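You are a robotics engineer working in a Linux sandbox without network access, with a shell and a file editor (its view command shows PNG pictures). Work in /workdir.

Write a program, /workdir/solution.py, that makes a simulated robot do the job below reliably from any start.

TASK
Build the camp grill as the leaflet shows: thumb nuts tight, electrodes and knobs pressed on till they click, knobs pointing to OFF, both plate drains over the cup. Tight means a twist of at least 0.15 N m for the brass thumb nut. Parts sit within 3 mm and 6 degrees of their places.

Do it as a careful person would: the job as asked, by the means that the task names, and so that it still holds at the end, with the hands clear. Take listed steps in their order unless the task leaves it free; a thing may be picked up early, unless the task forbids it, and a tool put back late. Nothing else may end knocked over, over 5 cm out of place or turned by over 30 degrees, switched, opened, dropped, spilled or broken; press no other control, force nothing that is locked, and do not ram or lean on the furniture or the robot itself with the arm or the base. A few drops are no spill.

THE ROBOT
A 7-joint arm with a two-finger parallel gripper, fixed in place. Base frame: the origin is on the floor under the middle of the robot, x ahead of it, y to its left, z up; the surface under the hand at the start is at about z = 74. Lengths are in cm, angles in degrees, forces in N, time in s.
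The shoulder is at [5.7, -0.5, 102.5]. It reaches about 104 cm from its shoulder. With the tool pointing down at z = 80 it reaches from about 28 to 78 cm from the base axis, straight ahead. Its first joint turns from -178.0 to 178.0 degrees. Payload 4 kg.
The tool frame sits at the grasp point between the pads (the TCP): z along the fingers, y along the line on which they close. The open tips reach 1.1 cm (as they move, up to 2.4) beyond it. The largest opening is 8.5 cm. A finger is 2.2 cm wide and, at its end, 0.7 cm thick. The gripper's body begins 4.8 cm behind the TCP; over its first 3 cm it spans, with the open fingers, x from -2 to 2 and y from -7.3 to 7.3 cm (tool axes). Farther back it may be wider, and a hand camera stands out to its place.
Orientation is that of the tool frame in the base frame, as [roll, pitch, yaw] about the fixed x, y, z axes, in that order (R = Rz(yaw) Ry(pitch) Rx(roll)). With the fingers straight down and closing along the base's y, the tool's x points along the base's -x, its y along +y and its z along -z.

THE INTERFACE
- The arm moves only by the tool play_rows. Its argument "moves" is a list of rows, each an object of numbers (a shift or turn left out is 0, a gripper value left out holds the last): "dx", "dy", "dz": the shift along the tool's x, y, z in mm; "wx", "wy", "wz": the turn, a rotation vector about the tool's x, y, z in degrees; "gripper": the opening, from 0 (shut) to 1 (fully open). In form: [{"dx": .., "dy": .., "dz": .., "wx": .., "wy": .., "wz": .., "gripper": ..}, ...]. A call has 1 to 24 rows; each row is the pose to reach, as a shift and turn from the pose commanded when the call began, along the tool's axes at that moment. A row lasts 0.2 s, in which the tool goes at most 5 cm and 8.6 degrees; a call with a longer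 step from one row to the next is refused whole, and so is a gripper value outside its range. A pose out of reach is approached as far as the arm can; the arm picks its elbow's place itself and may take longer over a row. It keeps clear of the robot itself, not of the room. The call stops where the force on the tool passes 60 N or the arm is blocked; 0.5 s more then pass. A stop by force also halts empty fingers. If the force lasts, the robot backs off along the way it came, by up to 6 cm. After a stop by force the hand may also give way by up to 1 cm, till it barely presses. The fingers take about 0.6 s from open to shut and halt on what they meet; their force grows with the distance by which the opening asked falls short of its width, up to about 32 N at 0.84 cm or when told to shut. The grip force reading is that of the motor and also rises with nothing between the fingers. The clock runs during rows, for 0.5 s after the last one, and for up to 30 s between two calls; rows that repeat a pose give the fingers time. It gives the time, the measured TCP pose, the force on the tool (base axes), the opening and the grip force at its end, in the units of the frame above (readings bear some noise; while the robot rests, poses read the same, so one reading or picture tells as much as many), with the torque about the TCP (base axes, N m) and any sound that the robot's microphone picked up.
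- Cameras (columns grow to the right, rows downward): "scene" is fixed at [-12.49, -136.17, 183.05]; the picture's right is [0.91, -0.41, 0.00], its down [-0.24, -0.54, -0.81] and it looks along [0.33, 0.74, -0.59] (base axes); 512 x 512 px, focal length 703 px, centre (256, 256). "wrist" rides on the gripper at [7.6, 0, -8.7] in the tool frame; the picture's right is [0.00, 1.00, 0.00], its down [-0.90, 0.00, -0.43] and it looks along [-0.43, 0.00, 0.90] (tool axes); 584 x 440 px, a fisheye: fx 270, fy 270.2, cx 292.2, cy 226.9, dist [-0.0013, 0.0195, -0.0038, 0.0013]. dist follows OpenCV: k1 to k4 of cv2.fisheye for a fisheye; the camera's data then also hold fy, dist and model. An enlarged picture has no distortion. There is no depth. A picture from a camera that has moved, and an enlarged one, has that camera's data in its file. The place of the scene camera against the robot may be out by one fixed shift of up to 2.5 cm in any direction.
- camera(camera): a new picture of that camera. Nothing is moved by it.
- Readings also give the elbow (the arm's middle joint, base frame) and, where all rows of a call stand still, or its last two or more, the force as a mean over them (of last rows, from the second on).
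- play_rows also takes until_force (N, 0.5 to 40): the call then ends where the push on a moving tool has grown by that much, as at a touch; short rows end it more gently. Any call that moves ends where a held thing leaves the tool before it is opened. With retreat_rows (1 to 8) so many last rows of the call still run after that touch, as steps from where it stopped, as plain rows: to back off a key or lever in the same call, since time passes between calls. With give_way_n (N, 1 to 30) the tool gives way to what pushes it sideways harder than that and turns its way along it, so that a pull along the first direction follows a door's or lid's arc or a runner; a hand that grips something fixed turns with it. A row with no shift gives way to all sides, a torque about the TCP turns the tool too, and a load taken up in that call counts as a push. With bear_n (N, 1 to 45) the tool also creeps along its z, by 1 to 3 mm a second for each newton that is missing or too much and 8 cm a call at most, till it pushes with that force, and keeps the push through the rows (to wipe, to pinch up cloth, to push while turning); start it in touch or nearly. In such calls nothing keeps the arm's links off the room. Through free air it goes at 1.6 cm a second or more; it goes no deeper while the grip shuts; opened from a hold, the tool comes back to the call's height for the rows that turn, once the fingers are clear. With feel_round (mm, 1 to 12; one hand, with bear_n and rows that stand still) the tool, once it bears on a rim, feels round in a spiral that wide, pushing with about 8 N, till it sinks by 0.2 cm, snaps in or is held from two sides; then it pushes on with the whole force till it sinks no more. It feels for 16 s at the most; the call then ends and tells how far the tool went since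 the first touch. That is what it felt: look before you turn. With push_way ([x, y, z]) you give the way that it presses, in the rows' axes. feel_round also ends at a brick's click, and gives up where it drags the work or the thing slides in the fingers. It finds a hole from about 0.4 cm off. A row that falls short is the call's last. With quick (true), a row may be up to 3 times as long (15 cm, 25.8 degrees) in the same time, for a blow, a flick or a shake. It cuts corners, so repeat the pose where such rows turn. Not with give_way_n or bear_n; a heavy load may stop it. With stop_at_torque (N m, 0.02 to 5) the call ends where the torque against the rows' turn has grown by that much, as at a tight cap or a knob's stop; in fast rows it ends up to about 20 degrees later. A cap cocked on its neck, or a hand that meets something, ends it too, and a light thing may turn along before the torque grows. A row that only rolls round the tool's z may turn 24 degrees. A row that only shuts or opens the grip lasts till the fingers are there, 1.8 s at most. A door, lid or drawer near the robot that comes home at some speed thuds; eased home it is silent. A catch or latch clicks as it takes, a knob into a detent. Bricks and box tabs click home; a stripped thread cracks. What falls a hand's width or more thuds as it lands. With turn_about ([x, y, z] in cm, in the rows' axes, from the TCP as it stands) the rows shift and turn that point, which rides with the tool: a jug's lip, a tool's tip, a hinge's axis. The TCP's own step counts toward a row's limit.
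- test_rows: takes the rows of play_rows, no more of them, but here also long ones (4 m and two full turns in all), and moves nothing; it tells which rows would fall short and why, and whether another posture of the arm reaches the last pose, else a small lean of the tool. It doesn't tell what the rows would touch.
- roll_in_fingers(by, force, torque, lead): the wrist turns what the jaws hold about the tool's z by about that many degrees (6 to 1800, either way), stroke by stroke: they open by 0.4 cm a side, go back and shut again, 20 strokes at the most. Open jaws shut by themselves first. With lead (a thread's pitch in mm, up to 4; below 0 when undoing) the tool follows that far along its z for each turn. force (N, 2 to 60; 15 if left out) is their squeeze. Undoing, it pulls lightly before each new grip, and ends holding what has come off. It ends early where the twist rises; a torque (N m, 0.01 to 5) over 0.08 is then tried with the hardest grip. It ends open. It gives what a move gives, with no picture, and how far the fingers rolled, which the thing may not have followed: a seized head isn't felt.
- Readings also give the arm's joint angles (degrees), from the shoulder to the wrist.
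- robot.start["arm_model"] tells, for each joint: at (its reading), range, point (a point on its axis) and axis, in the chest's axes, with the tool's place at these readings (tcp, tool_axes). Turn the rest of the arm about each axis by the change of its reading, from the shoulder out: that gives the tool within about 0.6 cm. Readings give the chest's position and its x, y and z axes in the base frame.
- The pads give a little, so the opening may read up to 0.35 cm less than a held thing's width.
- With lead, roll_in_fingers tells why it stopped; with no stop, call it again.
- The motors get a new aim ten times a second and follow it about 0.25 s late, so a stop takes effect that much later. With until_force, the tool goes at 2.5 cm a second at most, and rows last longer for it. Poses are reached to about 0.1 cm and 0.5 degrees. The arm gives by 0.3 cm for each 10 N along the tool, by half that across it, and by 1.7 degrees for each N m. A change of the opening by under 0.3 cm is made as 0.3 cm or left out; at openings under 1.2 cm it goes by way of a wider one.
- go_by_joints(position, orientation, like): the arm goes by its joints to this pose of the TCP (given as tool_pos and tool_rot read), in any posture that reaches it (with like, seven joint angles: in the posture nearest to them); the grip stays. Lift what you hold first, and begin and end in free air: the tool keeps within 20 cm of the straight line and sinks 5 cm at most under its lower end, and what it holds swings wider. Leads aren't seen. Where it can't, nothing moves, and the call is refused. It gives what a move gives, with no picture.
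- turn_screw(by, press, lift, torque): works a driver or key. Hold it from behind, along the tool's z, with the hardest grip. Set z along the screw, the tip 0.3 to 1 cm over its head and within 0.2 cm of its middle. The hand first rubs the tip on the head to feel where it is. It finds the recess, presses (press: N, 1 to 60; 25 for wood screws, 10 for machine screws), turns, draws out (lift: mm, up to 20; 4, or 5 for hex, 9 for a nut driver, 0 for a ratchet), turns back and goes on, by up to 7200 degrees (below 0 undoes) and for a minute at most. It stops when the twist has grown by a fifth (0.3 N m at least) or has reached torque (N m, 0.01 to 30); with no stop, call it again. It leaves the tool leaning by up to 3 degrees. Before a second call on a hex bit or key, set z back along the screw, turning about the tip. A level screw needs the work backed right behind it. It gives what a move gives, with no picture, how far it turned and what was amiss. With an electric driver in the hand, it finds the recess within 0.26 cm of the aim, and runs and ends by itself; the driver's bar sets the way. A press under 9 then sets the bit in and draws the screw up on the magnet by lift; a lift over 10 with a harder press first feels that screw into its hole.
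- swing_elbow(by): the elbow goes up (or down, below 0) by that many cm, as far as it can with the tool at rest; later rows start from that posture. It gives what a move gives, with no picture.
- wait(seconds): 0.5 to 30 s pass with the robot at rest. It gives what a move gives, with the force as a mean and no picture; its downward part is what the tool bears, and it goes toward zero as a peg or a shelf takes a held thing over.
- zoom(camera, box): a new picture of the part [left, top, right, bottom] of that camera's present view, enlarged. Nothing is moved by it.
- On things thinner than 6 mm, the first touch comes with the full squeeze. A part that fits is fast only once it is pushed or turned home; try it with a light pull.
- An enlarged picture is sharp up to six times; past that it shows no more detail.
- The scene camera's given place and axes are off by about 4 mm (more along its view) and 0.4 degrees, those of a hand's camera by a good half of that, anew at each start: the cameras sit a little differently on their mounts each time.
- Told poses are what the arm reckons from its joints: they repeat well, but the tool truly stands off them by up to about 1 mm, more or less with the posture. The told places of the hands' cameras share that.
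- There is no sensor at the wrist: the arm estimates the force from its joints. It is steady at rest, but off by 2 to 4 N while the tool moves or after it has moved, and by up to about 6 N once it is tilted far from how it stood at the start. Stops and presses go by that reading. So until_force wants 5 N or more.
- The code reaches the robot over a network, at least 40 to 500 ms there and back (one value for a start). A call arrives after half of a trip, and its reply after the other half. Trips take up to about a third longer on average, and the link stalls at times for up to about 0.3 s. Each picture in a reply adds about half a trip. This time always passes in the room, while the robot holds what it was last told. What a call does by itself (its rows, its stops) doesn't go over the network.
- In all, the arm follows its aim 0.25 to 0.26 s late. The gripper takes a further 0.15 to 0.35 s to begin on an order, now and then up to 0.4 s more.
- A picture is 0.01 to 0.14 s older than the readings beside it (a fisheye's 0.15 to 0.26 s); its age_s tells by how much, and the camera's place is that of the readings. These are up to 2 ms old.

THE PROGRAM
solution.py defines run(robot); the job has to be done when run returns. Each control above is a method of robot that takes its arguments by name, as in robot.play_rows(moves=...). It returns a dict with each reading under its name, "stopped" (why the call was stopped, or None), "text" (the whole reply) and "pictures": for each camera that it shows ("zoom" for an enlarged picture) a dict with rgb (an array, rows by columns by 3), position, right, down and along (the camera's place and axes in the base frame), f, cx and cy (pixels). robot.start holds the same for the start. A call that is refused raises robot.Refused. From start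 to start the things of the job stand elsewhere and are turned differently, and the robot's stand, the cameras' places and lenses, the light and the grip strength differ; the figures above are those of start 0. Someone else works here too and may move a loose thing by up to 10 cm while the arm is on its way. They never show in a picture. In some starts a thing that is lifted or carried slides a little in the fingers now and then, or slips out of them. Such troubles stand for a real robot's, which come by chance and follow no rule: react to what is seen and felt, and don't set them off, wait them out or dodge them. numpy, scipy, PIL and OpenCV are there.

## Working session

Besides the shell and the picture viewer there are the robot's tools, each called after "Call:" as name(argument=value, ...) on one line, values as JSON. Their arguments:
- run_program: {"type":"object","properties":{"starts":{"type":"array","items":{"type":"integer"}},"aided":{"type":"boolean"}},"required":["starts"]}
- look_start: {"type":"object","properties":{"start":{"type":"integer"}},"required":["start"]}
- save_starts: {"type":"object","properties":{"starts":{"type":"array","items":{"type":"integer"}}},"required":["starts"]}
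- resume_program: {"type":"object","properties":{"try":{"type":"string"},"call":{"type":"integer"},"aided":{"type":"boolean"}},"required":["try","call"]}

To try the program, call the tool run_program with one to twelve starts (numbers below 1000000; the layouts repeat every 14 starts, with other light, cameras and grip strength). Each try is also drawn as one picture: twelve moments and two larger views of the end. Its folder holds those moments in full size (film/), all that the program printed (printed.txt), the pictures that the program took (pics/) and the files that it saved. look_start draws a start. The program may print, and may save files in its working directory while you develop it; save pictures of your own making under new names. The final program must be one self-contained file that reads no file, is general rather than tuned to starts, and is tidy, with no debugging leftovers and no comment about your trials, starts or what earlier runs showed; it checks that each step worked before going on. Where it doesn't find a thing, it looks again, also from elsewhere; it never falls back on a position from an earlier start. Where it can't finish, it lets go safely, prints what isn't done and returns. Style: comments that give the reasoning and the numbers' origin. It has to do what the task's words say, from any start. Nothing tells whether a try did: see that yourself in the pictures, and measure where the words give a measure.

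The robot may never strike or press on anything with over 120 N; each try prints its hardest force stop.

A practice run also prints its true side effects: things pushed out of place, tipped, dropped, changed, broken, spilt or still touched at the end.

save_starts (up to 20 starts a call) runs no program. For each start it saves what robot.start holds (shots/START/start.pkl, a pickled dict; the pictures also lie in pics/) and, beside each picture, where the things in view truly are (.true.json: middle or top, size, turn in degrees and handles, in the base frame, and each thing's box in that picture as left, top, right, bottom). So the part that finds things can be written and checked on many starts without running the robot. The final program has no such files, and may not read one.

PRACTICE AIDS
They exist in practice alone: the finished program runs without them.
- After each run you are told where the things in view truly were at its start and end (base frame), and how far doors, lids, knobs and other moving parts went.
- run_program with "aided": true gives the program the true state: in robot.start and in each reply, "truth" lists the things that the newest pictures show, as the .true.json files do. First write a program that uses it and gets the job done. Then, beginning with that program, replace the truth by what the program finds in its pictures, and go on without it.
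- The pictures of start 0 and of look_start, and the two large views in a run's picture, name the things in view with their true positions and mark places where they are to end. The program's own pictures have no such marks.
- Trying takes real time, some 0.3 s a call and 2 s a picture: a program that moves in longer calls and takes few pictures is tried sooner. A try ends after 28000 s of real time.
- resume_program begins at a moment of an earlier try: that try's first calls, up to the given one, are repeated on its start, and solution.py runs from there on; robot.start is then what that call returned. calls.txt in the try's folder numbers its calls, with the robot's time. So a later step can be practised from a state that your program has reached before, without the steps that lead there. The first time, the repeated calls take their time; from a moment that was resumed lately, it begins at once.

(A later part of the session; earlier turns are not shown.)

```bash
cd /workdir && cat src/g_search.py
```

```text
# ---------------------------------------------------------------- finding a fallen part, however it lies

def sphere(count):
    """Evenly spread directions, a golden angle apart."""
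    z, turn = 1 - (2 * np.arange(count) + 1) / count, 2.39996 * np.arange(count)
    return np.c_[np.sqrt(1 - z * z) * np.cos(turn), np.sqrt(1 - z * z) * np.sin(turn), z]


def lattice(step, *halves):
    return step * np.array(list(itertools.product(*(np.arange(-round(half / step), round(half / step) + 1) for half in halves))))


ASPECTS, SLANTS, SAMPLES = sphere(300), 12, 48
CHANCE = 0.25  # the share of a wrong outline that happens to lie on edges
# Only its ports tell a burner's top from its underside.
PORT_SPOTS = np.array([apply(T, 0.02 * EZ) for T in PORTS])
CLOSE_SIGNS = {**SIGNS, 'burner': [('hole', PORT_SPOTS), ('~hole', PORT_SPOTS * (1, 1, -1))], 'electrode': []}


@functools.lru_cache(16)
def aspects(kind):
    """For each of the ASPECTS: some points on the edges that show from there, their tangents, and the edges' whole length."""
    shape, samples, lengths = SHAPES[kind], [], []
    for direction in ASPECTS:
        eye = shape.middle + direction * (14 + shape.radius)
        index = shape.facing(eye)
        index = index[~shape.hides(shape.points[index], eye)]
        length = np.cumsum(shape.weights[index] * np.linalg.norm(np.cross(shape.tangents[index], direction), axis=1))
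        samples.append(index[np.searchsorted(length, (np.arange(SAMPLES) + 0.5) / SAMPLES * length[-1])])
        lengths.append(length[-1] * shape.spacing)
    return (shape.points - shape.middle).astype(np.float32)[samples], shape.tangents.astype(np.float32)[samples], np.float32(lengths)


class Traces:
    """The edges of an enlarged picture that no known thing explains, with the distance to the nearest one of each slant."""

    def __init__(self, picture, world, kind):
        self.picture, self.kind = picture, kind
        gx, gy = picture.slopes
        rows, columns = np.indices(gx.shape[:2])
        # Grain and shadows are put down: an edge counts in full only next to the part's own colour.
        own = cv2.dilate(cv2.blur(picture.colours['brass' if kind == 'nut' else 'neutral'], (3, 3)), np.ones((7, 7)))
        weight = 20 * np.maximum(own, 0.4 * (kind != 'nut'))[..., None]
        self.found = cv2.Canny((gx * weight).astype(np.int16), (gy * weight).astype(np.int16), 20 * 1.6, 20 * 3.2, L2gradient=True) > 0
        self.found &= world.on_table(picture.on_level(np.stack([columns, rows], -1), world.level), 4)
        for shape, T, _ in picture.blockers[:1] + [(thing.shape, thing.pose, 0) for thing in world.all('leaflet')]:
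            self.found &= ~covered_by(picture, shape, T, 5)
        self.slant = SLANTS * (0.5 + np.arctan2(2 * (gx * gy).sum(2), (gx * gx - gy * gy).sum(2)) / (2 * np.pi))
        for thing in world.things:
            picture.blockers[1:] = [(other.shape, other.pose, -0.02) for other in world.things if other is not thing]
            self.found &= ~self.along(Edges(thing.shape, thing.pose, picture, 0, 9999), thing.shape.spacing, 0.2)
        picture.blockers[1:] = [(other.shape, other.pose, 0.03) for other in world.things]
        self.distance = np.array([cv2.distanceTransform((~self.found | (np.abs(wrap(self.slant - k, SLANTS)) > 1.3)).astype(np.uint8),
                                                        cv2.DIST_L2, 3) for k in range(SLANTS)])
        self.distance[:, [0, -1]] = self.distance[:, :, [0, -1]] = 999

    def along(self, edges, spacing, width, chosen=True):
        """A mask of the pixels that lie on a band along one of the chosen model edges and share its slant."""
        bands, tangents = np.zeros((SLANTS, *self.slant.shape), np.uint8), edges.across[:, ::-1] * (-1, 1)
        ends = np.rint(edges.pixels[:, None] + 0.6 * spacing * edges.scale * np.stack([tangents, -tangents], 1)).astype(np.int32)
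        slants = SLANTS * np.arctan2(tangents[:, 1], tangents[:, 0]) / np.pi
        for k, band in enumerate(bands):
            cv2.polylines(band, ends[chosen & (np.abs(wrap(slants - k, SLANTS)) < 2)], False, 1, int(2.5 + width * edges.scale))
        return np.take_along_axis(bands, np.rint(self.slant).astype(int)[None] % SLANTS, 0)[0] > 0

    def scale(self, points):
        return self.picture.focal[0] / apply(inv(self.picture.pose), points)[..., 2].clip(3)

    def amount(self, points, radius):
        """The length of the edges within a radius of each point."""
        total, scales = cv2.integral(self.found.astype(np.uint8)), self.scale(points)
        (x0, y0), (x1, y1) = ((self.picture.pixel(points) + s * scales[:, None] * radius).clip(0, self.found.shape[::-1]).astype(int).T
                              for s in (-1, 1))
        return (total[y1, x1] - total[y0, x1] - total[y1, x0] + total[y0, x0]) / scales

    def outlines(self, turns, middles):
        """For many poses at once: the slants, rows and columns of points on the part's edges, and the length of those."""
        (points, tangents, lengths), picture = aspects(self.kind), self.picture
        axes = picture.pose[:3, :3]
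        aspect = (((picture.eye - middles)[..., None, :] @ turns)[:, 0] @ ASPECTS.T).argmax(1)
        to_camera = np.float32(turns.transpose(0, 2, 1) @ axes)
        q, t = points[aspect] @ to_camera + np.float32((middles - picture.eye) @ axes)[..., None, :], tangents[aspect] @ to_camera
        u, v = (q[..., i] / q[..., 2].clip(1) for i in (0, 1))
        slants = np.rint(SLANTS / np.pi * np.arctan2(t[..., 1] - v * t[..., 2], t[..., 0] - u * t[..., 2])).astype(int) % SLANTS
        return slants, picture.centre[1] + picture.focal[1] * v, picture.centre[0] + picture.focal[0] * u, lengths[aspect]

    def match(self, turns, middles, blur):
        slants, *places, lengths = self.outlines(turns, middles)
        rows, columns = ((place + 0.5).clip(0, size - 1).astype(int) for place, size in zip(places, self.found.shape))
        return (np.maximum(0, 1 - self.distance[slants, rows, columns] / (1.5 + blur * self.scale(middles[:, None]))).mean(1) - CHANCE) * lengths

    def match_round(self, turns, anchor, shifts, step):
        """The same for each turn at each of some shifts from an anchor; these are small enough to only slide the outline about."""
        cell = step * self.scale(anchor)
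        moves = np.rint((self.picture.pixel(anchor + shifts) - self.picture.pixel(anchor)) / cell).astype(int).clip(-15, 15)
        half = np.abs(moves).max()
        rows, columns = (np.arange(0, size - 0.5, cell).round().astype(int) for size in self.found.shape)
        maps = (5.4 * (1 - self.distance[:, rows][:, :, columns] / (1.5 + 1.3 * cell))).clip(0).astype(np.uint8)  # 48 fives fit a byte
        windows = np.lib.stride_tricks.sliding_window_view(np.pad(maps, [(0, 0)] + [(2 * half + 1,) * 2] * 2), (2 * half + 1,) * 2, (1, 2))
        slants, *places, lengths = self.outlines(turns, anchor)
        rows, columns = ((place / cell + half + 1.5).clip(0, size - 1).astype(int) for place, size in zip(places, windows.shape[1:]))
        total = windows[slants, rows, columns].sum(1, dtype=np.uint8)[:, moves[:, 1] + half, moves[:, 0] + half]
        return (total / np.float32(5 * SAMPLES) - CHANCE) * lengths[:, None]

    def evidence(self, T):
        """The edges that the part explains in this pose, less a share of those that it lacks, against the usual length of its edges."""
        shape = SHAPES[self.kind]
        edges = Edges(shape, T, self.picture, 0, 9999)
        explained = (self.found & self.along(edges, shape.spacing, 0.06, edges.support() > 0.35)).sum() / edges.scale
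        return (explained - 0.3 * shape.spacing * edges.weights @ (1 - edges.support())) / aspects(self.kind)[2].mean()


def anchors(traces, relief, radius, spacing, middle, span):
    """The points of a lattice, on or just over the relief, round which the pictures show most unexplained edges."""
    points = np.array([(*(middle[:2] + xy), relief.level + z) for xy in lattice(spacing, span, span)
                       for z in np.arange(0.3 + 0.35 * spacing, 12, 0.7 * spacing)])
    disc = np.concatenate([circle(0, 0, 0, share * (radius + 0.35 * spacing), 12) for share in (0, 0.5, 1)])
    points = points[[relief.above(point + disc, 1.6) < min(radius, 6) + 0.35 * spacing for point in points]]
    amount = np.mean([np.sqrt(np.minimum(trace.amount(points, radius + 0.3 * spacing) / radius, 12)) for trace in traces], axis=0)
    best = np.argsort(-amount)[:60]
    return points[best[amount[best] > 1]]


def distinct(scores, turns, middles, radius, apart, most, share):
    """The best few of many poses that differ from each other; no one place gets more than a share of them."""
    spots = middles[:, None] + turns.transpose(0, 2, 1)[:, 1:] * radius * [[0.4], [0.7]]
    free, chosen = np.ones(len(scores), bool), []
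    while free.any() and len(chosen) < most:
        chosen.append(np.flatnonzero(free)[scores[free].argmax()])
        free &= np.linalg.norm(spots - spots[chosen[-1]], axis=2).max(1) > apart
        same_place = np.linalg.norm(middles - middles[chosen[-1]], axis=1) < 3
        if same_place[chosen].sum() >= share * most:
            free &= ~same_place
    return turns[chosen], middles[chosen]


def search(kind, pictures, world, middle, span, expected=None):
    """Things of a kind within `span` of a point, as (evidence, thing), the best first; an expected pose wins a close call.

    Turns 15 degrees apart are tried on a lattice about as coarse; the best are jiggled uphill with ever less blur, and then fitted.
    """
    shape, rng = SHAPES[kind], np.random.default_rng(0)
    traces = [Traces(picture, world, kind) for picture in coloured(pictures, world.wood)]
    step = min(0.14 * shape.radius, 1.0)
    spacing = min(11 * step, 7)
    shifts = lattice(step, spacing / 2, spacing / 2, 0.35 * spacing)
    turns = np.array([align(EZ, up) @ rot(EZ, spin) for up in sphere(170) for spin in np.arange(0, 360 / TWINS.get(kind, 1), 15)])
    alike = np.reshape([thing.middle for thing in world.things if thing.kind.split()[-1] == kind.split()[-1]], (-1, 1, 3))

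    def unlisted(points):
        return (np.linalg.norm(points - alike, axis=-1) > 1.3).all(0)

    tried, relief, share = [], world.relief(), 1 if span < 10 else 0.35
    for anchor in anchors(traces, relief, shape.radius, spacing, middle, span):
        scores = sum(trace.match_round(turns, anchor, shifts, step) for trace in traces)
        best = np.argsort(-scores.max(1))[:150]
        tried.append((scores[best].max(1), turns[best], anchor + shifts[scores[best].argmax(1)]))
    if not tried:
        return []
    scores, turns, middles = (np.concatenate(x) for x in zip(*tried))
    for size, count in ((1, 300), (0.6, 150), (0.35, 60), (0.2, 30), (0.1, 15)):
        turns, middles = distinct(np.where(unlisted(middles), scores, -99), turns, middles, shape.radius, 1.5 * step, count, share)
        for _ in range(4):
            jiggle = size * rng.normal(size=(len(turns), 20, 6)) * np.linspace(0, 1, 20)[:, None]
            turns = Rotation.from_rotvec(9 * jiggle[..., 3:].reshape(-1, 3), degrees=True).as_matrix() @ np.repeat(turns, 20, 0)
            middles = (middles[:, None] + 0.6 * step * jiggle[..., :3]).reshape(-1, 3)
            scores = sum(trace.match(turns, middles, 1.3 * step * size) for trace in traces)
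            best = scores.reshape(-1, 20).argmax(1) + np.arange(0, len(turns), 20)
            scores, turns, middles = scores[best], turns[best], middles[best]

    def weighed(R, place):
        thing = Thing(kind, fit(shape, pose(R, place - R @ shape.middle), pictures, np.diag([0.3 * step] * 3 + [3] * 3))[0])
        signs = signs_shown(thing, pictures, CLOSE_SIGNS) / 0.6 ** len(CLOSE_SIGNS.get(kind, ()))  # hidden signs count as 1
        afloat = ramp(relief.above(apply(thing.pose, thing_cloud(kind)), 0.8), 1.5, 3)  # a stand that is not on the maps is lower
        return np.mean([trace.evidence(thing.pose) for trace in traces]) * np.sqrt(signs) * (1 - afloat), thing

    found = [weighed(*guess) for guess in zip(*distinct(scores, turns, middles, shape.radius, 2 * step, 8, share))]
    # Most parts look much the same after a half turn about one of their axes.
    best = max(found, key=lambda x: x[0])[1]
    found += [weighed(best.pose[:3, :3] @ rot(axis, 180), best.middle) for axis in np.eye(3)]
    if expected is not None:
        evidence, thing = weighed(expected[:3, :3], apply(expected, shape.middle))
        found.append((1.15 * evidence, thing))
    return sorted((x for x in found if unlisted(x[1].middle).all()), key=lambda x: -x[0])
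```

```bash
cd /workdir && cat src/h_fallen.py
```

```text
# ---------------------------------------------------------------- setting a fallen part right

def across(point, width, axis=EZ, step=10):
    """Pinches on a round part, all about its axis."""
    return [(point, rot(axis, turn) @ EX, width, 0) for turn in range(0, 180, step)]


# Where a part can be pinched, however it lies: the middle between the pads, the closing line, the width, and a cost.
PINCHES = {
    'nut': across((0, 0, 1.35), 2.27, step=30) + [((0, 0, 1.0), EZ, 2.0, 1)],
    'knob': across((0, 0, 0.5), 3.82) + [((0, 0, 2.25), EX, 1.14, 1), ((0, 0, 1.375), EZ, 2.75, 1)],
    'electrode': across((0, 0, 0.85), 1.3) + [((0, 0, 0.35), EZ, 3.3, 3)],
    'burner': [(*pinch[:3], abs(y + 0.9) / 2) for y in (-0.9, -3.5, 1.8, -6) for pinch in across((0, y, 0), 1.8, EY)],
    'tent': [pinch for y in (0, -2, 2, -3.8, 3.8) for pinch in [((0, y, 0.6), EX, 4.82, abs(y) / 2)] +
             [((s * 2.31, y, 0.4), EX, 0.2, 3 + abs(y) / 2) for s in (-1, 1)] + [((s * 1.2, y, 1.51), (s * 0.41, 0, 0.91), 0.2, 3) for s in (-1, 1)]],
    'cup': [((0, 0, z), axis, width, abs(z - 1.8)) for z in (1.8, 2.6, 1.0) for axis, width in ((EX, 5.6), (EY, 3.8))] +
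           [(s * half * axis + 2.8 * EZ, axis, 0.28, 2) for s in (-1, 1) for axis, half in ((EX, 2.66), (EY, 1.76))],
}
# The ways in which a part can rest: one of its axes and that axis's angle from upright; by how many degrees it may be off when it is
# let go; and how many more moves it then takes till it lies as it came. The hand turns a part by little over a quarter turn in one move.
RESTS = {
    'nut': [(EZ, 0, 10, 0), (EZ, 90, 15, 1), (EZ, 180, 20, 2)],
    'knob': [(EZ, 0, 35, 0), (EZ, 135, 15, 1.2), (EZ, 90, 8, 1), (EZ, 180, 8, 2)],
    'electrode': [(EZ, 90, 25, 0)],
    'burner': [(EZ, 0, 12, 0), (EY, 0, 1.5, 1), (EY, 90, 10, 2)],
    'tent': [(EZ, 0, 25, 0), (EY, 0, 2.5, 1), (-EY, 0, 2.5, 1), (EZ, 157, 35, 2)],
    'cup': [(EZ, 0, 15, 0), (EZ, 180, 15, 2)] + [(s * axis, 0, 15, 1) for s in (-1, 1) for axis in (EX, EY)],
}
ATTITUDES = np.array([rot(EX, roll) @ hand_down(0) @ rot(EY, lean) for roll in np.arange(-30, 31, 1.5) for lean in np.arange(-45, 61, 1.5)])
MOVE_COST = 20


class Pinch:
    """A grasp made to measure for a part as it lies."""

    def __init__(self, T, width, slack):
        self.pose, self.width, self.gap = T, width, round(min(width + slack, FULL_OPENING), 1)


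def steadied(thing):
    """A small part's tilt is seen only to some 6 degrees; so one that is that near to a way of resting is taken to rest so."""
    T = thing.pose
    for axis, tilt, _, _ in RESTS[thing.kind] if thing.shape.radius < 4 else ():
        own = T[:3, :3] @ axis
        if 0 < abs(angle(own, EZ) - tilt) < 8:
            T = turned(T, rot(np.cross(own, EZ), angle(own, EZ) - tilt), thing.middle)
    # An electrode is round, so any side of it may be taken for its top.
    return T @ flat_pose(0, 0, 0, heading(T[2]) + 90) if thing.kind == 'electrode' else T


def pinches(relief, thing, in_reach):
    """Each way to take a part as it lies, as (cost, pinch), with the pads as far onto it as there is room for."""
    # Rubber pads still hold a round part when they stop an eighth of its width short of its middle.
    fits = sorted(itertools.product((0.9, 0.6, 0.3, 0.1, -0.12), (0, -0.5, 0.5), (0.9, 0.5)), key=lambda x: 2 * abs(x[1]) - 3 * x[0] - 3 * x[2])

    def clear(pinch):
        tool, points = thing.pose @ pinch.pose, np.r_[finger_cloud(pinch.gap), WRIST_CLOUD]
        return relief.above(apply(tool, finger_cloud(round(pinch.width, 1))), 0.0) > 0.03 and \
            all(relief.room(T, pinch.gap) is not None for T in (tool, backed(tool))) and \
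            all(thing.shape.gap(apply(pinch.pose, points - back * EZ)).min() > 0.12 for back in np.linspace(0, RUN_UP, 4))

    for (point, axis, width, extra), side in itertools.product(PINCHES.get(thing.kind, ()), (-1, 1)):
        y = side * thing.pose[:3, :3] @ unit(axis)
        down = unit(y[2] * y - EZ)
        for z in [rot(y, lean) @ down for lean in np.arange(-45, 61, 7.5)] if abs(y[2]) < 0.7 else ():
            R = np.c_[np.cross(y, z), y, z]
            for depth, aside, slack in fits if in_reach(pose(R, thing.middle - tip(width) * z)) else ():
                depth *= min(width, 4) if depth < 0 else 1
                pinch = Pinch(inv(thing.pose) @ pose(R, apply(thing.pose, point) + R @ (aside, 0, depth - tip(width))), width, slack)
                if (depth > 0 or 1 < width < 5) and clear(pinch):
                    yield extra + 2 * abs(aside) + 3 * (1.8 - depth - slack) + 20 * max(0, -depth) + 6 * abs(y[2]) + angle(z, -EZ) / 30, pinch
                    break


@functools.lru_cache(16)
def hand_depths(opening):
    """How far the hand needs room under the TCP in each of the ATTITUDES."""
    return np.maximum(0.1 - (finger_cloud(opening) @ ATTITUDES[:, 2].T).min(0), 2.1 - (WRIST_CLOUD @ ATTITUDES[:, 2].T).min(0))


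def best_rest(thing, pinch):
    """How a part that is held so is best set down: the cost, and its pose over the origin. It may have to fall the last 1 cm."""
    ups = ATTITUDES[:, 2] @ pinch.pose[:3, :3].T
    depths = -((thing.shape.corners - pinch.pose[:3, 3]) @ ups.T).min(0)
    fall = (hand_depths(pinch.gap) - depths).clip(0)
    costs = np.full(len(ups), np.inf)
    for axis, tilt, play, moves in RESTS[thing.kind]:
        off = np.abs(np.degrees(np.arccos((ups @ axis).clip(-1, 1))) - tilt) / play
        costs = np.minimum(costs, np.where((off < 1) & (fall < 1), MOVE_COST * moves + 4 * off + 4 * fall + 3 * (1 + ATTITUDES[:, 2, 2]), np.inf))
    i = costs.argmin()
    T = pose(ATTITUDES[i], (depths[i] + fall[i]) * EZ) @ inv(pinch.pose)
    return costs[i], shifted(T, -apply(T, thing.shape.middle) * (1, 1, 0))


def righting(world, model, thing):
    """A move that gets a fallen part out of where it is and nearer to lying as it came, in a list that is empty if there is none."""
    relief, rng = world.relief(thing), np.random.default_rng(thing.mishaps)
    # After a mishap the costs are shuffled a little, so that the same pinch is not tried over and over.
    taken = sorted(((cost + effort(model, relief, thing.pose @ pinch.pose, pinch.gap) + 2 * thing.mishaps * rng.random(), pinch)
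                    for cost, pinch in pinches(relief, thing, lambda tool: model.ease(tool) > 0)), key=lambda x: x[0])
    spots = [flat_pose(*spot, yaw) for spot in bare_spots(world, model, relief, thing) for yaw in range(0, 360, 30)]
    options = [(cost + more, pinch, [spot @ T for spot in spots]) for cost, pinch in taken for more, T in [best_rest(thing, pinch)]]
    best = np.inf, None, []
    for cost, pinch, ends in sorted(options, key=lambda x: x[0]):
        if cost < best[0] - 1:
            ends = [(effort(model, relief, T @ pinch.pose, pinch.gap), T) for T in ends
                    if T[2, :3] @ pinch.pose[:3, 2] < -0.45 and fits_in(relief, thing.kind, T, 0.4)]
            best = min([best] + [(cost + more, pinch, ends) for more, _ in ends], key=lambda x: x[0])
    _, pinch, ends = best
    if not ends:
        return []
    # It is set down facing such that the hand can also take it for the move after that.
    later, empty = Thing(thing.kind, ends[0][1]), Relief([], world.edge)
    nexts = [] if best_rest(thing, pinch)[0] < MOVE_COST else \
        sorted(((cost + best_rest(later, other)[0], other) for cost, other in pinches(empty, later, lambda tool: True)), key=lambda x: x[0])[:60]
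    end = min(ends, key=lambda end: end[0] + min([99] + [cost + effort(model, relief, end[1] @ other.pose, other.gap) for cost, other in nexts]))[1]
    return [Move(pinch, thing.pose, end, None)]


# A guard that lies flat gives the fingers no hold till its top edge juts out over the table's: by 2.6 cm, of which the pads take 2.
# Two fingertips far apart slide it there. They press 1.2 cm behind its middle, and can turn it by 10 degrees in each 2.5 cm.
FLAT = pose(rot(EX, 90), (0, 4, 0.15))  # the middle over the origin, the top edge toward -y
PRESSES = [pose(hand_down(way), (0, 1.2, 0.3 + tip(FULL_OPENING))) for way in (90, -90)]
TOW_ORIGIN, TOW_STEP, TOW_SIZE = np.array([-60, 1.4, 0]), np.array([2.5, 2.5, 10]), (49, 26, 36)


def laid_flat(world, guard):
    """The pose under a guard's middle that goes with FLAT."""
    return flat_pose(*guard.middle[:2], world.level, heading(guard.pose[:3, 2]) + 90)


def tow_costs(world, model, relief, kind, places):
    """What it costs to slide a guard through each of these places; all is allowed at some price, since it has to start where it lies."""
    def spread(points):
        return points @ places[:, :3, :3].transpose(0, 2, 1) + places[:, None, :3, 3]

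    def hits(points, margin):
        return (relief.under(points, margin) > points[..., 2]).mean(1)

    sheet, middles = spread(apply(FLAT, thing_cloud(kind)) + 0.2 * EZ), places[:, :3, 3]
    hand = np.r_[finger_cloud(FULL_OPENING)[::60], WRIST_CLOUD[::20]]
    cramped = np.min([hits(spread(apply(press, hand)), 1.6) for press in PRESSES], axis=0) > 0
    reach = np.linalg.norm(middles - model.column - world.level * EZ, axis=1)
    return 1 + 30 * hits(sheet, 1.6) + 600 * hits(sheet, 0.0) + 30 * cramped + 10 * (abs(reach - 49) - 20).clip(0) + 6 * ~world.on_table(middles, -6)


def tow(world, model, guard, goal):
    """The hand's poses for the next stretch of a flat guard's cheapest way to the table's edge; none if it cannot be slid so."""
    relief, start = world.relief(guard), laid_flat(world, guard)
    if guard.kind not in GUARDS or (np.percentile(guard.corners[:, 2], (0, 100)) > world.level + np.array([0.4, 2.2])).any():
        return []
    nodes = np.indices(TOW_SIZE).reshape(3, -1).T
    places = np.array([world.edge @ flat_pose(x, y, 0, turn) for x, y, turn in TOW_ORIGIN + TOW_STEP * nodes])
    costs = np.concatenate([tow_costs(world, model, relief, guard.kind, some) for some in np.array_split(places, 20)])
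    steps = np.array([step for step in itertools.product((-1, 0, 1), repeat=3) if any(step[:2])])
    onto = np.array([np.ravel_multi_index((nodes + step).T, TOW_SIZE, ('clip', 'clip', 'wrap')) for step in steps]).T
    weights = costs[onto] * np.linalg.norm(steps * (1, 1, 0.7), axis=1)
    first = np.linalg.norm((places - start)[:, :2], axis=(1, 2)).argmin()
    totals, before = dijkstra(csr_matrix((weights.ravel(), onto.ravel(), len(steps) * np.arange(len(nodes) + 1))), True, first, True)
    there, ends = holds(model, relief, guard.kind, goal, True), []
    for i in np.flatnonzero((nodes[:, 1] == 0) & (abs(wrap(10 * nodes[:, 2])) <= 10)):
        here = holds(model, relief, guard.kind, places[i] @ FLAT, fallen=True)
        ends += [(totals[i] + 4 * (here[k][0] + there[k][0]), i) for k in here if k in there]
    way = [min(ends)[1]] if ends else []
    while way and first not in (way[0], before[way[0]]):
        way.insert(0, before[way[0]])
    # The last few steps are a stretch of their own, so that the guard is seen once more before it gets to the edge.
    way = [start, *places[way if len(way) < 5 else way[:-3][:9]]]
    stretches = [list(itertools.takewhile(lambda T: np.isfinite(effort(model, relief, T, FULL_OPENING)), (T @ press for T in way))) for press in PRESSES]
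    stretch = max(stretches, key=len)
    return stretch if len(stretch) > 1 else []


def shove(world, model, thing):
    """For a part that the hand cannot get round: the first and last pose of a stroke with shut fingertips that draws it into the open."""
    relief, whole, rng = world.relief(thing), world.relief(), np.random.default_rng(thing.mishaps)
    points, tips = apply(thing.pose, thing_cloud(thing.kind)), finger_cloud(0.0)
    bearing, presses = heading(thing.middle - model.column), []
    for point, turn, lean in itertools.product(thing.middle + lattice(0.2 * thing.shape.radius, *[0.6 * thing.shape.radius] * 2, 0),
                                               range(-150, 151, 30), (0, 20, 40)):
        R = rot(EZ, bearing) @ rot(EY, -lean) @ hand_down(turn)
        T = pose(R, point - tip(0) * R[:, 2])
        T = shifted(T, -whole.above(apply(T, tips), 0.0) * EZ)
        if relief.above(apply(T, tips), 0.4) > 0.1 and thing.shape.gap(apply(inv(thing.pose) @ T, tips[tips[:, 2] > 1.5])).min() < 0.3:
            off_middle = np.linalg.norm(point - thing.middle) / thing.shape.radius
            presses.append((8 * off_middle + lean / 10 + effort(model, relief, T, 0.0) + 2 * thing.mishaps * rng.random(), T))
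    presses, strokes = [T for cost, T in sorted(presses, key=lambda x: x[0]) if np.isfinite(cost)], []
    sunk = min(0, relief.above(points, 0.0)) - 0.3
    for far, way in itertools.product((2.5, 5, 8, 12), rng.permutation(12) * 30):
        stages = np.outer(np.arange(0.5, far + 0.1, 0.5), towards(way))
        climb = np.ceil(max(0, *(sunk - relief.above(points + by, 0.0) for by in stages)))
        if world.on_table(thing.middle + stages[-1], -4):
            strokes += itertools.islice(((climb, T, stages[-1]) for T in presses[:40]
                                         if all(np.isfinite(effort(model, relief, shifted(T, by), 0.0)) for by in stages[::-2])), 1)
    strokes = [(T, by) for climb, T, by in strokes if climb == min(stroke[0] for stroke in strokes)]

    def opens_up(by):
        later = Thing(thing.kind, shifted(thing.pose, 0.7 * by))  # it lags behind the fingers
        if thing.kind in GUARDS and tow_costs(world, model, relief, thing.kind, laid_flat(world, later)[None])[0] < 10:
            return True
        return any(pinches(relief, later, lambda tool: model.ease(tool) > 0)) or holds(model, relief, thing.kind, later.pose, fallen=True)

    if not strokes:
        raise Trouble(f'the hand cannot get at the {thing.kind}')
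    T, by = next((stroke for stroke in strokes if opens_up(stroke[1])), strokes[-1])
    return [T, shifted(T, by)]
```

```bash
cd /workdir && sed -n 1,345p src/i_job.py
```

```text
# ---------------------------------------------------------------- getting about, and looking

def calibrate(shape, T, pictures):
    """Finds the wrist camera's error on its mount, along with the pose of a shape seen with the hand turned several ways."""
    freedom = np.diag([0.3, 0.3, 0.3, 0, 0, 1])[[0, 1, 2, 5]]
    spread = np.r_[np.ones(4), [0.15] * 3, [0.2] * 3]  # the mount is off by some 2.5 mm and 0.25 degrees in all
    mount, so_far = np.eye(4), np.zeros(10)
    for width in (6, 4, 2.5, 1.6, 1.3, 1.3):
        pivot = apply(T, shape.middle)
        found = [Edges(shape, T, picture, 0.5, 1500) for picture in pictures]
        jacobians = [np.c_[e.motion(pivot) @ freedom.T, -e.motion(e.picture.eye) @ in_axes(e.picture.pose, np.eye(6)).T] for e in found]
        step = settle(found, jacobians, spread, 0 * spread, so_far, (width, width, 0.8 * width, 0.8 * width))
        so_far += step
        T, mount = moved(T, step[:4] @ freedom, pivot), mount @ moved(np.eye(4), step[4:], np.zeros(3))
        for picture in pictures:
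            picture.mount = mount
    return T, mount


def around(points, margin):
    """The corners of an upright box round these points."""
    points = np.reshape(points, (-1, 3))
    return np.array(list(itertools.product(*zip(points.min(0) - margin, points.max(0) + margin))))


TABLE = 74.0  # the table's height as told, used until it is measured
WHOLE_TABLE = (-40, -100), (120, 110)
# What a part may be mistaken for from afar: itself with its ends swapped, or a burner on the table for one in its cradle.
DOUBLES = {'electrode': [turned(np.eye(4), rot(EY, 180), 0.9 * EZ)], 'knob': [flat_pose(0, 0, 0, 180)],
           'burner': [pose(rot(EX, 4 * s), 0.58 * s * EZ) for s in (-1, 1)],
           **{kind: [flat_pose(0, 1.23, 0, 180)] for kind in ('flat plate', 'ribbed plate')}}


class Scout:
    """Moves the hand about the table, with or without a load, and keeps the picture of the world up to date."""

    def __init__(self, robot):
        self.arm = Arm(robot)
        self.model = self.arm.model
        self.mishaps = Trouble, robot.Refused, ValueError  # the last comes from fits to pictures that show too little
        self.world = None
        self.held = self.in_hand = None  # the part in the fingers, and its pose in the tool's frame

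    def load(self):
        return np.zeros((0, 3)) if self.held is None else apply(self.in_hand, thing_cloud(self.held.kind))

    def hover(self, T, opening, least=HOVER):
        """The pose over T at which the hand and its load are 1.5 cm clear of all that is below."""
        points = np.r_[WRIST_CLOUD, finger_cloud(round(opening, 1)), self.load()]
        return shifted(T, EZ * max(least, min(14, 1.6 - self.world.relief(self.held).above(apply(T, points), 1.6))))

    def in_reach(self, T):
        """T itself, or else the nearest pose at its height that the arm can take."""
        outward = towards(heading(T[:3, 3] - self.model.column))
        poses = [shifted(T, by * outward) for by in sorted(range(-12, 7), key=abs)]
        return next((other for other in poses if self.model.ease(other) > 0), T)

    def travel(self, T, opening=None):
        path = route(self.model, self.world.relief(self.held), self.arm.pose, self.in_reach(T), max(self.arm.width, opening or 0), self.load())
        self.arm.follow(path, 1.0 if self.held is None else 0.5, opening)
        self.arm.raise_elbow()

    def rise(self, least):
        """Straight up till the hand is clear, as far as the arm reaches."""
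        poses = [between(self.arm.pose, self.hover(self.arm.pose, self.arm.width, least), t) for t in np.linspace(1, 0, 15)]
        self.arm.go(next((T for T in poses if self.model.ease(T) > -5), poses[-1]), 0.4, strict=False)

    def swing(self, polar):
        """A move by the joints, high over all that stands on the table; a wide one is split, as it has to stay near a straight line."""
        here = self.model.polar(self.arm.pose)
        for v in np.linspace(here, polar, int(abs(polar[0] - here[0]) / 70) + 2)[1:]:
            for further in (0, 7, 14):  # with the elbow further ahead there is more room round the robot's own stand
                try:
                    self.arm.reset(self.model.from_polar(v + (0, further, 0, 0, 0, 0)))
                    break
                except self.arm.robot.Refused:
                    log('refused', v, further, sys.exc_info()[1])
                    continue

    def stand_by(self):
        """To a high pose with the elbow well ahead; with the elbow over the shoulder, rows of poses can wind the first joint to its stop."""
        self.swing([self.model.polar(self.arm.pose)[0], 48, TABLE + 30, 0, 0, 0])

    def locate(self, thing, T, pictures, freedom, pivot=None):
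        """Fits a thing to fresh pictures, minding that the hand and the things near it hide some of it."""
        if self.held:
            self.held.pose = self.arm.pose @ self.in_hand
        others = [(other.shape, other.pose, 0.03) for other in self.world.things
                  if other not in thing.parts and np.linalg.norm((other.middle - T[:3, 3])[:2]) < 15 + other.shape.radius]
        for picture in pictures:
            picture.blockers[1:] = others
        return fit(thing.shape, T, pictures, freedom, pivot)

    def locate_widening(self, thing, T, pictures, freedoms, pivot=None, good=0.45):
        """Tries the wider of two freedoms only where the narrow one fits poorly; in a good fit half or more of the edges show."""
        narrow = self.locate(thing, T, pictures, freedoms[0], pivot)
        wide = self.locate(thing, T, pictures, freedoms[1], pivot) if narrow[1] < good else narrow
        return wide if wide[1] > narrow[1] + 0.05 else narrow

    def pictures_of(self, thing):
        """A close picture from where the hand is. A guard is edge on from there, so a second one is taken from its side."""
        pictures = [self.arm.look(around(thing.corners, 1.5 if 'plate' in thing.kind else 0.8))]
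        if 'guard' in thing.kind:
            side = thing.pose[:3, 1] * np.sign(thing.pose[:2, 1] @ (self.model.column - thing.middle)[:2])
            self.travel(self.hover(shifted(self.arm.pose, 7 * side * [1, 1, 0]), self.arm.width, 0))
            pictures.append(self.arm.look(around(thing.corners, 0.8)))
        return pictures

    def sweep(self, middle):
        """Eight pictures in a fan round this bearing, by turns of the near and of the far half of the table."""
        pictures = []
        for i, bearing in enumerate(np.linspace(-63, 63, 8) * (1 if self.model.polar(self.arm.pose)[0] < middle else -1)):
            self.swing([middle + bearing, *((38, TABLE + 33, 0, 0), (52, TABLE + 33, 0, -25))[i % 2], 0])
            pictures.append(self.arm.look())
        return pictures

    def survey(self):
        """Finds the box, calibrates the camera on it, and lists the kit."""
        arm, start = self.arm, self.arm.robot.start
        pictures = [Picture(data) for data in start['pictures'].values()]
        first = Overview(pictures, *WHOLE_TABLE, TABLE, wood_colour(pictures[:1])).candidates('box', 1)
        here = self.model.polar(arm.pose)
        middle = heading(first[0][1][:3, 3] - self.model.column) if first else here[0]
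        self.swing([here[0], 42, TABLE + 36, 0, 0, 70 * np.sign(start['joint angles'][6])])
        pictures = []
        for bearing in (middle, middle + 27, middle - 27):
            pictures += self.sweep(bearing)
            wood = wood_colour(pictures)
            score, box = (recognise(Overview(pictures, *WHOLE_TABLE, TABLE, wood), 'box', 1) or [(0, None)])[0]
            if score > LIKELY['box']:
                break
        else:
            raise Trouble('the fire box is not to be seen')
        box.pose = fit(box.shape, box.pose, best_views(pictures, box, 4), np.diag([0.4, 0.4, 0.8, 0, 0, 1])[[0, 1, 2, 5]])[0]
        self.calibrate(box)
        for picture in pictures:
            picture.mount = arm.mount
        overview = Overview(pictures, *WHOLE_TABLE, box.pose[2, 3], wood)
        self.world = World(box, wood, overview)
        self.world.take_stock(overview)
        self.stand_by()

    def calibrate(self, box):
        arm, middle, pictures = self.arm, apply(box.pose, (0, 0, 5)), []
        bearing = heading(middle - self.model.column)
        for turn, lean in ((-120, 0), (0, -25), (120, 0), (0, 0)):
            R = rot(EZ, bearing) @ rot(EY, lean) @ hand_down(turn)
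            eye = middle - (36 if lean else 33) * R @ rot(EY, -12) @ EZ  # 12 degrees off the tool's axis is the middle of the free view
            self.swing(self.model.polar(pose(R, eye - R @ arm.camera[:3, 3])))
            pictures.append(arm.look(box.corners))
        box.pose = fit(box.shape, box.pose, pictures, on_table(0.3, 1))[0]
        box.pose, arm.mount = calibrate(box.shape, box.pose, pictures)
        # The pads stand about 1 mm off the told pose, and it is they that have to meet the parts.
        arm.grip(3.0)
        pads = pads_shape(arm.width)
        picture = arm.look(apply(arm.pose, pads.corners))
        picture.blockers = []
        T, shown = fit(pads, arm.pose, [picture], np.diag([0.2, 0.2, 0.2, 0, 0, 0])[:3], keep=lambda p: (p[:, 0] > 0.6) | (abs(p[:, 1]) < 1.75))
        if shown > 0.3:
            # Along the fingers, though, it is the camera that is in doubt, as it has seen the box only from above.
            deep = (inv(arm.told) @ T)[2, 3]
            arm.mount, box.pose = shifted(arm.mount, -deep * arm.camera[2, :3]), shifted(box.pose, deep * EZ)
            arm.aim = T @ flat_pose(0, 0, -deep)
            arm.offset = inv(arm.told) @ arm.aim
        log('mount', arm.mount[:3, 3], rotvec(arm.mount), 'pads', arm.offset[:3, 3], shown, 'box', box.pose[:3, 3], heading(box.pose[:3, 0]))

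    def views(self, point, span):
        """Three pictures of all within `span` of a point: from over it and from either side, and the closer the smaller the span."""
        bearing, reach = self.model.polar(pose(hand_down(0), point))[:2]
        radius, pictures = np.clip(reach - 7, 28, 62), []
        for side in (-1, 0, 1):
            T = self.model.from_polar([bearing + side * np.degrees((4 + 0.4 * span) / (radius + 7)), radius, point[2] + 5 + 0.9 * span, 0,
                                       -np.clip(1.2 * (reach - radius), 0, 40), 0])
            self.travel(self.hover(T, FULL_OPENING, 0), FULL_OPENING)
            pictures.append(self.arm.look(np.concatenate([circle(*point[:2], point[2] + z, span) for z in (-1, 2)])))
        return pictures

    def examine(self, thing, span=1.5):
        """Finds how a part lies that may lie any way, from three close pictures; if it is not there, it is struck off."""
        world = self.world
        pictures = self.views(thing.middle, thing.shape.radius + span)
        world.lose(thing)
        evidence, seen = (search(thing.kind, pictures, world, thing.middle, span, thing.pose) or [(0, thing)])[0]
        log('examine', thing.kind, evidence, seen.middle, seen.middle - thing.middle, 'tilt', angle(seen.pose[:3, 2], EZ))
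        # A part scores 0.3 or more, even half hidden, and clutter about 0.1; where a look or a grab came to nothing, more is asked.
        if evidence < 0.2 + 0.06 * world.doubt(seen):
            world.misses.append(thing.middle)
            raise Trouble(f'the {thing.kind} is not where it was')
        thing.pose = steadied(seen)
        world.things.append(thing)

    def look_round(self, kind, point):
        """The likeliest few places of a part within about 15 cm of a point."""
        point, likely = np.r_[point[:2], self.world.level + 1], []
        for evidence, thing in search(kind, self.views(point, 17), self.world, point, 15):
            log('wide', kind, point[:2], evidence, thing.middle)
            if evidence > 0.15 + 0.1 * self.world.doubt(thing) and all(np.linalg.norm(thing.middle - other.middle) > 2 for other in likely):
                likely.append(thing)
        return likely[:3]

    def look_over(self, kind, aside):
        """Takes stock of the whole table again, from other places than before; returns what is new of a kind."""
        world, known = self.world, self.world.all(kind)
        self.travel(self.model.from_polar([self.model.polar(self.arm.pose)[0], 46, TABLE + 33, 0, 0, 0]), FULL_OPENING)
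        pictures = self.sweep(heading(world.box.middle - self.model.column) + aside)
        self.stand_by()
        world.take_stock(Overview(pictures, *WHOLE_TABLE, world.level, world.wood))
        new = [thing for thing in world.all(kind) if thing not in known]
        world.things = [thing for thing in world.things if thing not in new]
        return new

    def muster(self, kind):
        """Hunts while a part of this kind is missing: patch by patch, ever further from where it was lost, and twice over the whole table."""
        world = self.world
        patches = [world.lost.get(kind, world.box.middle)]
        distances = np.linalg.norm((world.bare - patches[0])[:, :2], axis=1)
        for i in np.argsort(distances) if world.lacks(kind) else ():
            if np.linalg.norm((patches - world.bare[i])[:, :2], axis=1).min() > min(24, 10 + distances[i] / 4):
                patches.append(world.bare[i])
        looks = [(self.look_round, patch) for patch in patches]
        first = int(kind in world.lost)
        for look, where in looks[:first] + [(self.look_over, 9)] + looks[first:8] + [(self.look_over, -9)] + looks[8:]:
            for thing in (self.attempt(look, kind, where) or []) if world.lacks(kind) else ():
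                if world.lacks(kind):
                    thing.fallen, thing.mishaps = True, world.doubt(thing)
                    world.things.append(thing)
                    self.attempt(self.examine, thing)
        if world.lacks(kind):
            raise Trouble(f'a {kind} is not to be found')

    def attempt(self, look, *arguments):
        """Takes a look that may come to nothing."""
        try:
            return look(*arguments)
        except self.mishaps:
            log('no luck', sys.exc_info()[1])
            return None

    def find_box(self):
        box = self.world.box
        pictures = self.views(box.middle, 22)
        for score, seen in recognise(Overview(pictures, box.middle - 32, box.middle + 32, self.world.level, self.world.wood), 'box', 1):
            log('box again', score, (seen.pose - box.pose)[:3, 3])
            if score > LIKELY['box']:
                self.world.shift(box, fit(self.world.assembly(box).shape, seen.pose, pictures, on_table(0.4, 2))[0])

    def inspect(self, thing):
        """Looks closely at a thing where it is thought to rest, and corrects its pose."""
        world, pictures = self.world, self.pictures_of(thing)
        freedom, starts = thing.freedom(0.35, 10 if thing.shape.radius < 3 else 2), [thing.pose]
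        if thing.middle[2] < world.level + 1.8:
            doubles = [thing.pose @ T for T in DOUBLES.get(thing.kind, ())]
            starts += [T for T in doubles if 0.5 < apply(T, thing.shape.middle)[2] - world.level < 1.8]
        elif thing.kind in PEGS:
            freedom = np.r_[freedom, [(0, 0, 0.2, 0, 0, 0)]]
        fits = [self.locate(thing, T, pictures, freedom) for T in starts]
        # A plate's outline is nearly the same both ways round, so its drain lip has to decide.
        signs = [signs_shown(Thing(thing.kind, T), coloured(pictures, world.wood)) if 'plate' in thing.kind else 1 for T, _ in fits]
        T, shown = fits[np.argmax(np.multiply(signs, [shown for _, shown in fits]))]
        log('fits', [shown for _, shown in fits], signs)
        log('inspect', thing.kind, (T - thing.pose)[:3, 3], rotvec(T @ inv(thing.pose)), shown)
        # A thing that has been found again in the same place is there, however faint its edges.
        if shown < (0.22 if world.doubt(thing) else 0.35):
            world.misses.append(thing.middle)
            raise Trouble(f'the {thing.kind} is not where it was')
        thing.pose = T
        # A full cradle hardly shows from afar; but a burner that lies high tells where it is, but for which of two notches.
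        if thing.kind == 'burner' and 1.2 < thing.middle[2] - world.level < 1.8:
            world.things = [other for other in world.things if other.kind != 'cradle']
            cradle = Thing('cradle', flat_pose(*T[:2, 3], world.level, heading(T[:3, 0])))
            fits = [self.locate(cradle, cradle.pose @ flat_pose(x, -1.66, 0), pictures, on_table(0.15, 0.5)) for x in (-2.5, 2.5)]
            log('cradle', [(T[:2, 3], shown) for T, shown in fits])
            cradle.pose = max(fits, key=lambda x: x[1])[0]
            world.things.append(cradle)

    def sight(self, base, local, picture):
        """Measures the box or the block round a place on it, with the arm as it stands now; returns where that place is."""
        place = base.pose @ local
        spreads = (0.15, 0.15, 0.05, 0, 0, 0.15 if base.kind == 'box' else 1.5), (0.7, 0.7, 0.05, 0, 0, 2.5)
        narrow, wide = (np.diag(x)[[0, 1, 2, 5]] for x in spreads)
        # With so many parallel edges, even a wrong fit may reach 0.55.
        T, shown = self.locate_widening(self.world.assembly(base), base.pose, [picture], [narrow, wide], place[:3, 3], 0.65)
        log('sight', (T @ local - place)[:3, 3], rotvec(inv(base.pose) @ T)[2], shown)
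        if shown < 0.22:
            self.world.misses.append(base.middle)
            raise Trouble(f'the {base.kind} is not where it was')
        if not near(T @ local, place, 0.3, 1):  # more than the arm's own errors: it has been pushed
            self.world.shift(base, T)
        # The parts have some play in the box, so the last word is with its own edges.
        return self.locate(base, T, [picture], 0.5 * narrow, place[:3, 3])[0] @ local


# ---------------------------------------------------------------- the job

# For each part: how far over its place it first meets the box, and the most by which it may stand proud once it is in.
# Nuts rest on their thread, and electrodes and knobs on their catch; each limit lies half way to the lowest wrong landing.
# A guard that has entered its clips may be askew in the fingers, and rights itself once it is let go.
SEATING = {'burner': (1.6, 0.35), 'nut': (1.2, 0.95), 'electrode': (1.3, 0.6), 'tent': (0.6, 0.3), 'knob': (1.4, 0.85), 'cup': (2.1, 0.6),
           'flat plate': (0.8, 0.4), 'ribbed plate': (0.8, 0.4), 'back guard': (2.0, 1.6), 'side guard': (2.0, 1.6)}
# The fits have about 1 mm of play a side, so aims 1.2 mm apart cannot all miss.
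NUDGES = [(0, 0)] * 2 + [tuple(r * towards(a)[:2]) for r, turns in ((0.12, (90, 270, 0, 180)), (0.22, range(45, 405, 45))) for a in turns]
PEGS = ('nut', 'electrode', 'knob')
PITCH = 0.08  # of the studs' M5 thread
TRIES = 10
# How far a part may be turned in the fingers about the tool's axes (degrees): the pads fix two of the turns of most.
TWIST = {'burner': (1, 3, 0.7), 'nut': (1, 3, 6), 'flat plate': (4, 2, 0.5), 'ribbed plate': (4, 2, 0.5),
         'back guard': (0.4, 0.7, 0.4), 'side guard': (0.4, 0.7, 0.4)}


class Job(Scout):
    def __init__(self, robot):
        super().__init__(robot)
        self.move = None  # the move under way
        self.target = None  # the part that it is for
        self.rack_home = None  # where the guards' rack stood, if it had to be moved
        self.sag = 0.0

    # ---- taking

    def close_on(self, thing, grasp, aside=np.zeros(3)):
        """Comes down round a thing, or else to one side of it and then in, and grips it."""
        arm, T = self.arm, thing.pose @ grasp.pose
        self.travel(self.hover(shifted(T, aside), FULL_OPENING, HOVER - aside[2]), grasp.gap)
        # A heavy plate needs the whole height of its wall in the grip: there the pads go on till they touch.
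        deeper, way = 0.5 * ('plate' in thing.kind), unit(-aside) if aside.any() else -EZ
        short = arm.touch(shifted(T, aside)) if aside.any() else 0
        if short < 0.3:
            short = arm.touch(shifted(T, deeper * way)) - deeper
        log('down', short, (arm.pose - T)[:3, 3])
        if short > 0.3:
            raise Trouble(f'the fingers met something on their way to the {thing.kind}')
        missed_by = (inv(arm.pose) @ T)[:3, 3] * (1, 0, 1)
        arm.grip(0)
        log('width', arm.width, arm.reply['gripper_force'])
        if abs(arm.width - grasp.width) > min(0.2 + 0.1 * grasp.width, 0.45, 0.7 * grasp.width if arm.width < grasp.width else 1):
            self.world.misses += [thing.middle] * (arm.width < 0.1)
            raise Trouble(f'the fingers missed the {thing.kind}')
        arm.holding, self.held, self.in_hand, self.sag = arm.width, thing, shifted(inv(grasp.pose), missed_by), 0.0

    def take(self, thing, goal):
        """Picks a thing up for the first move toward its goal."""
        seen_from = None
        for _ in range(3):
```

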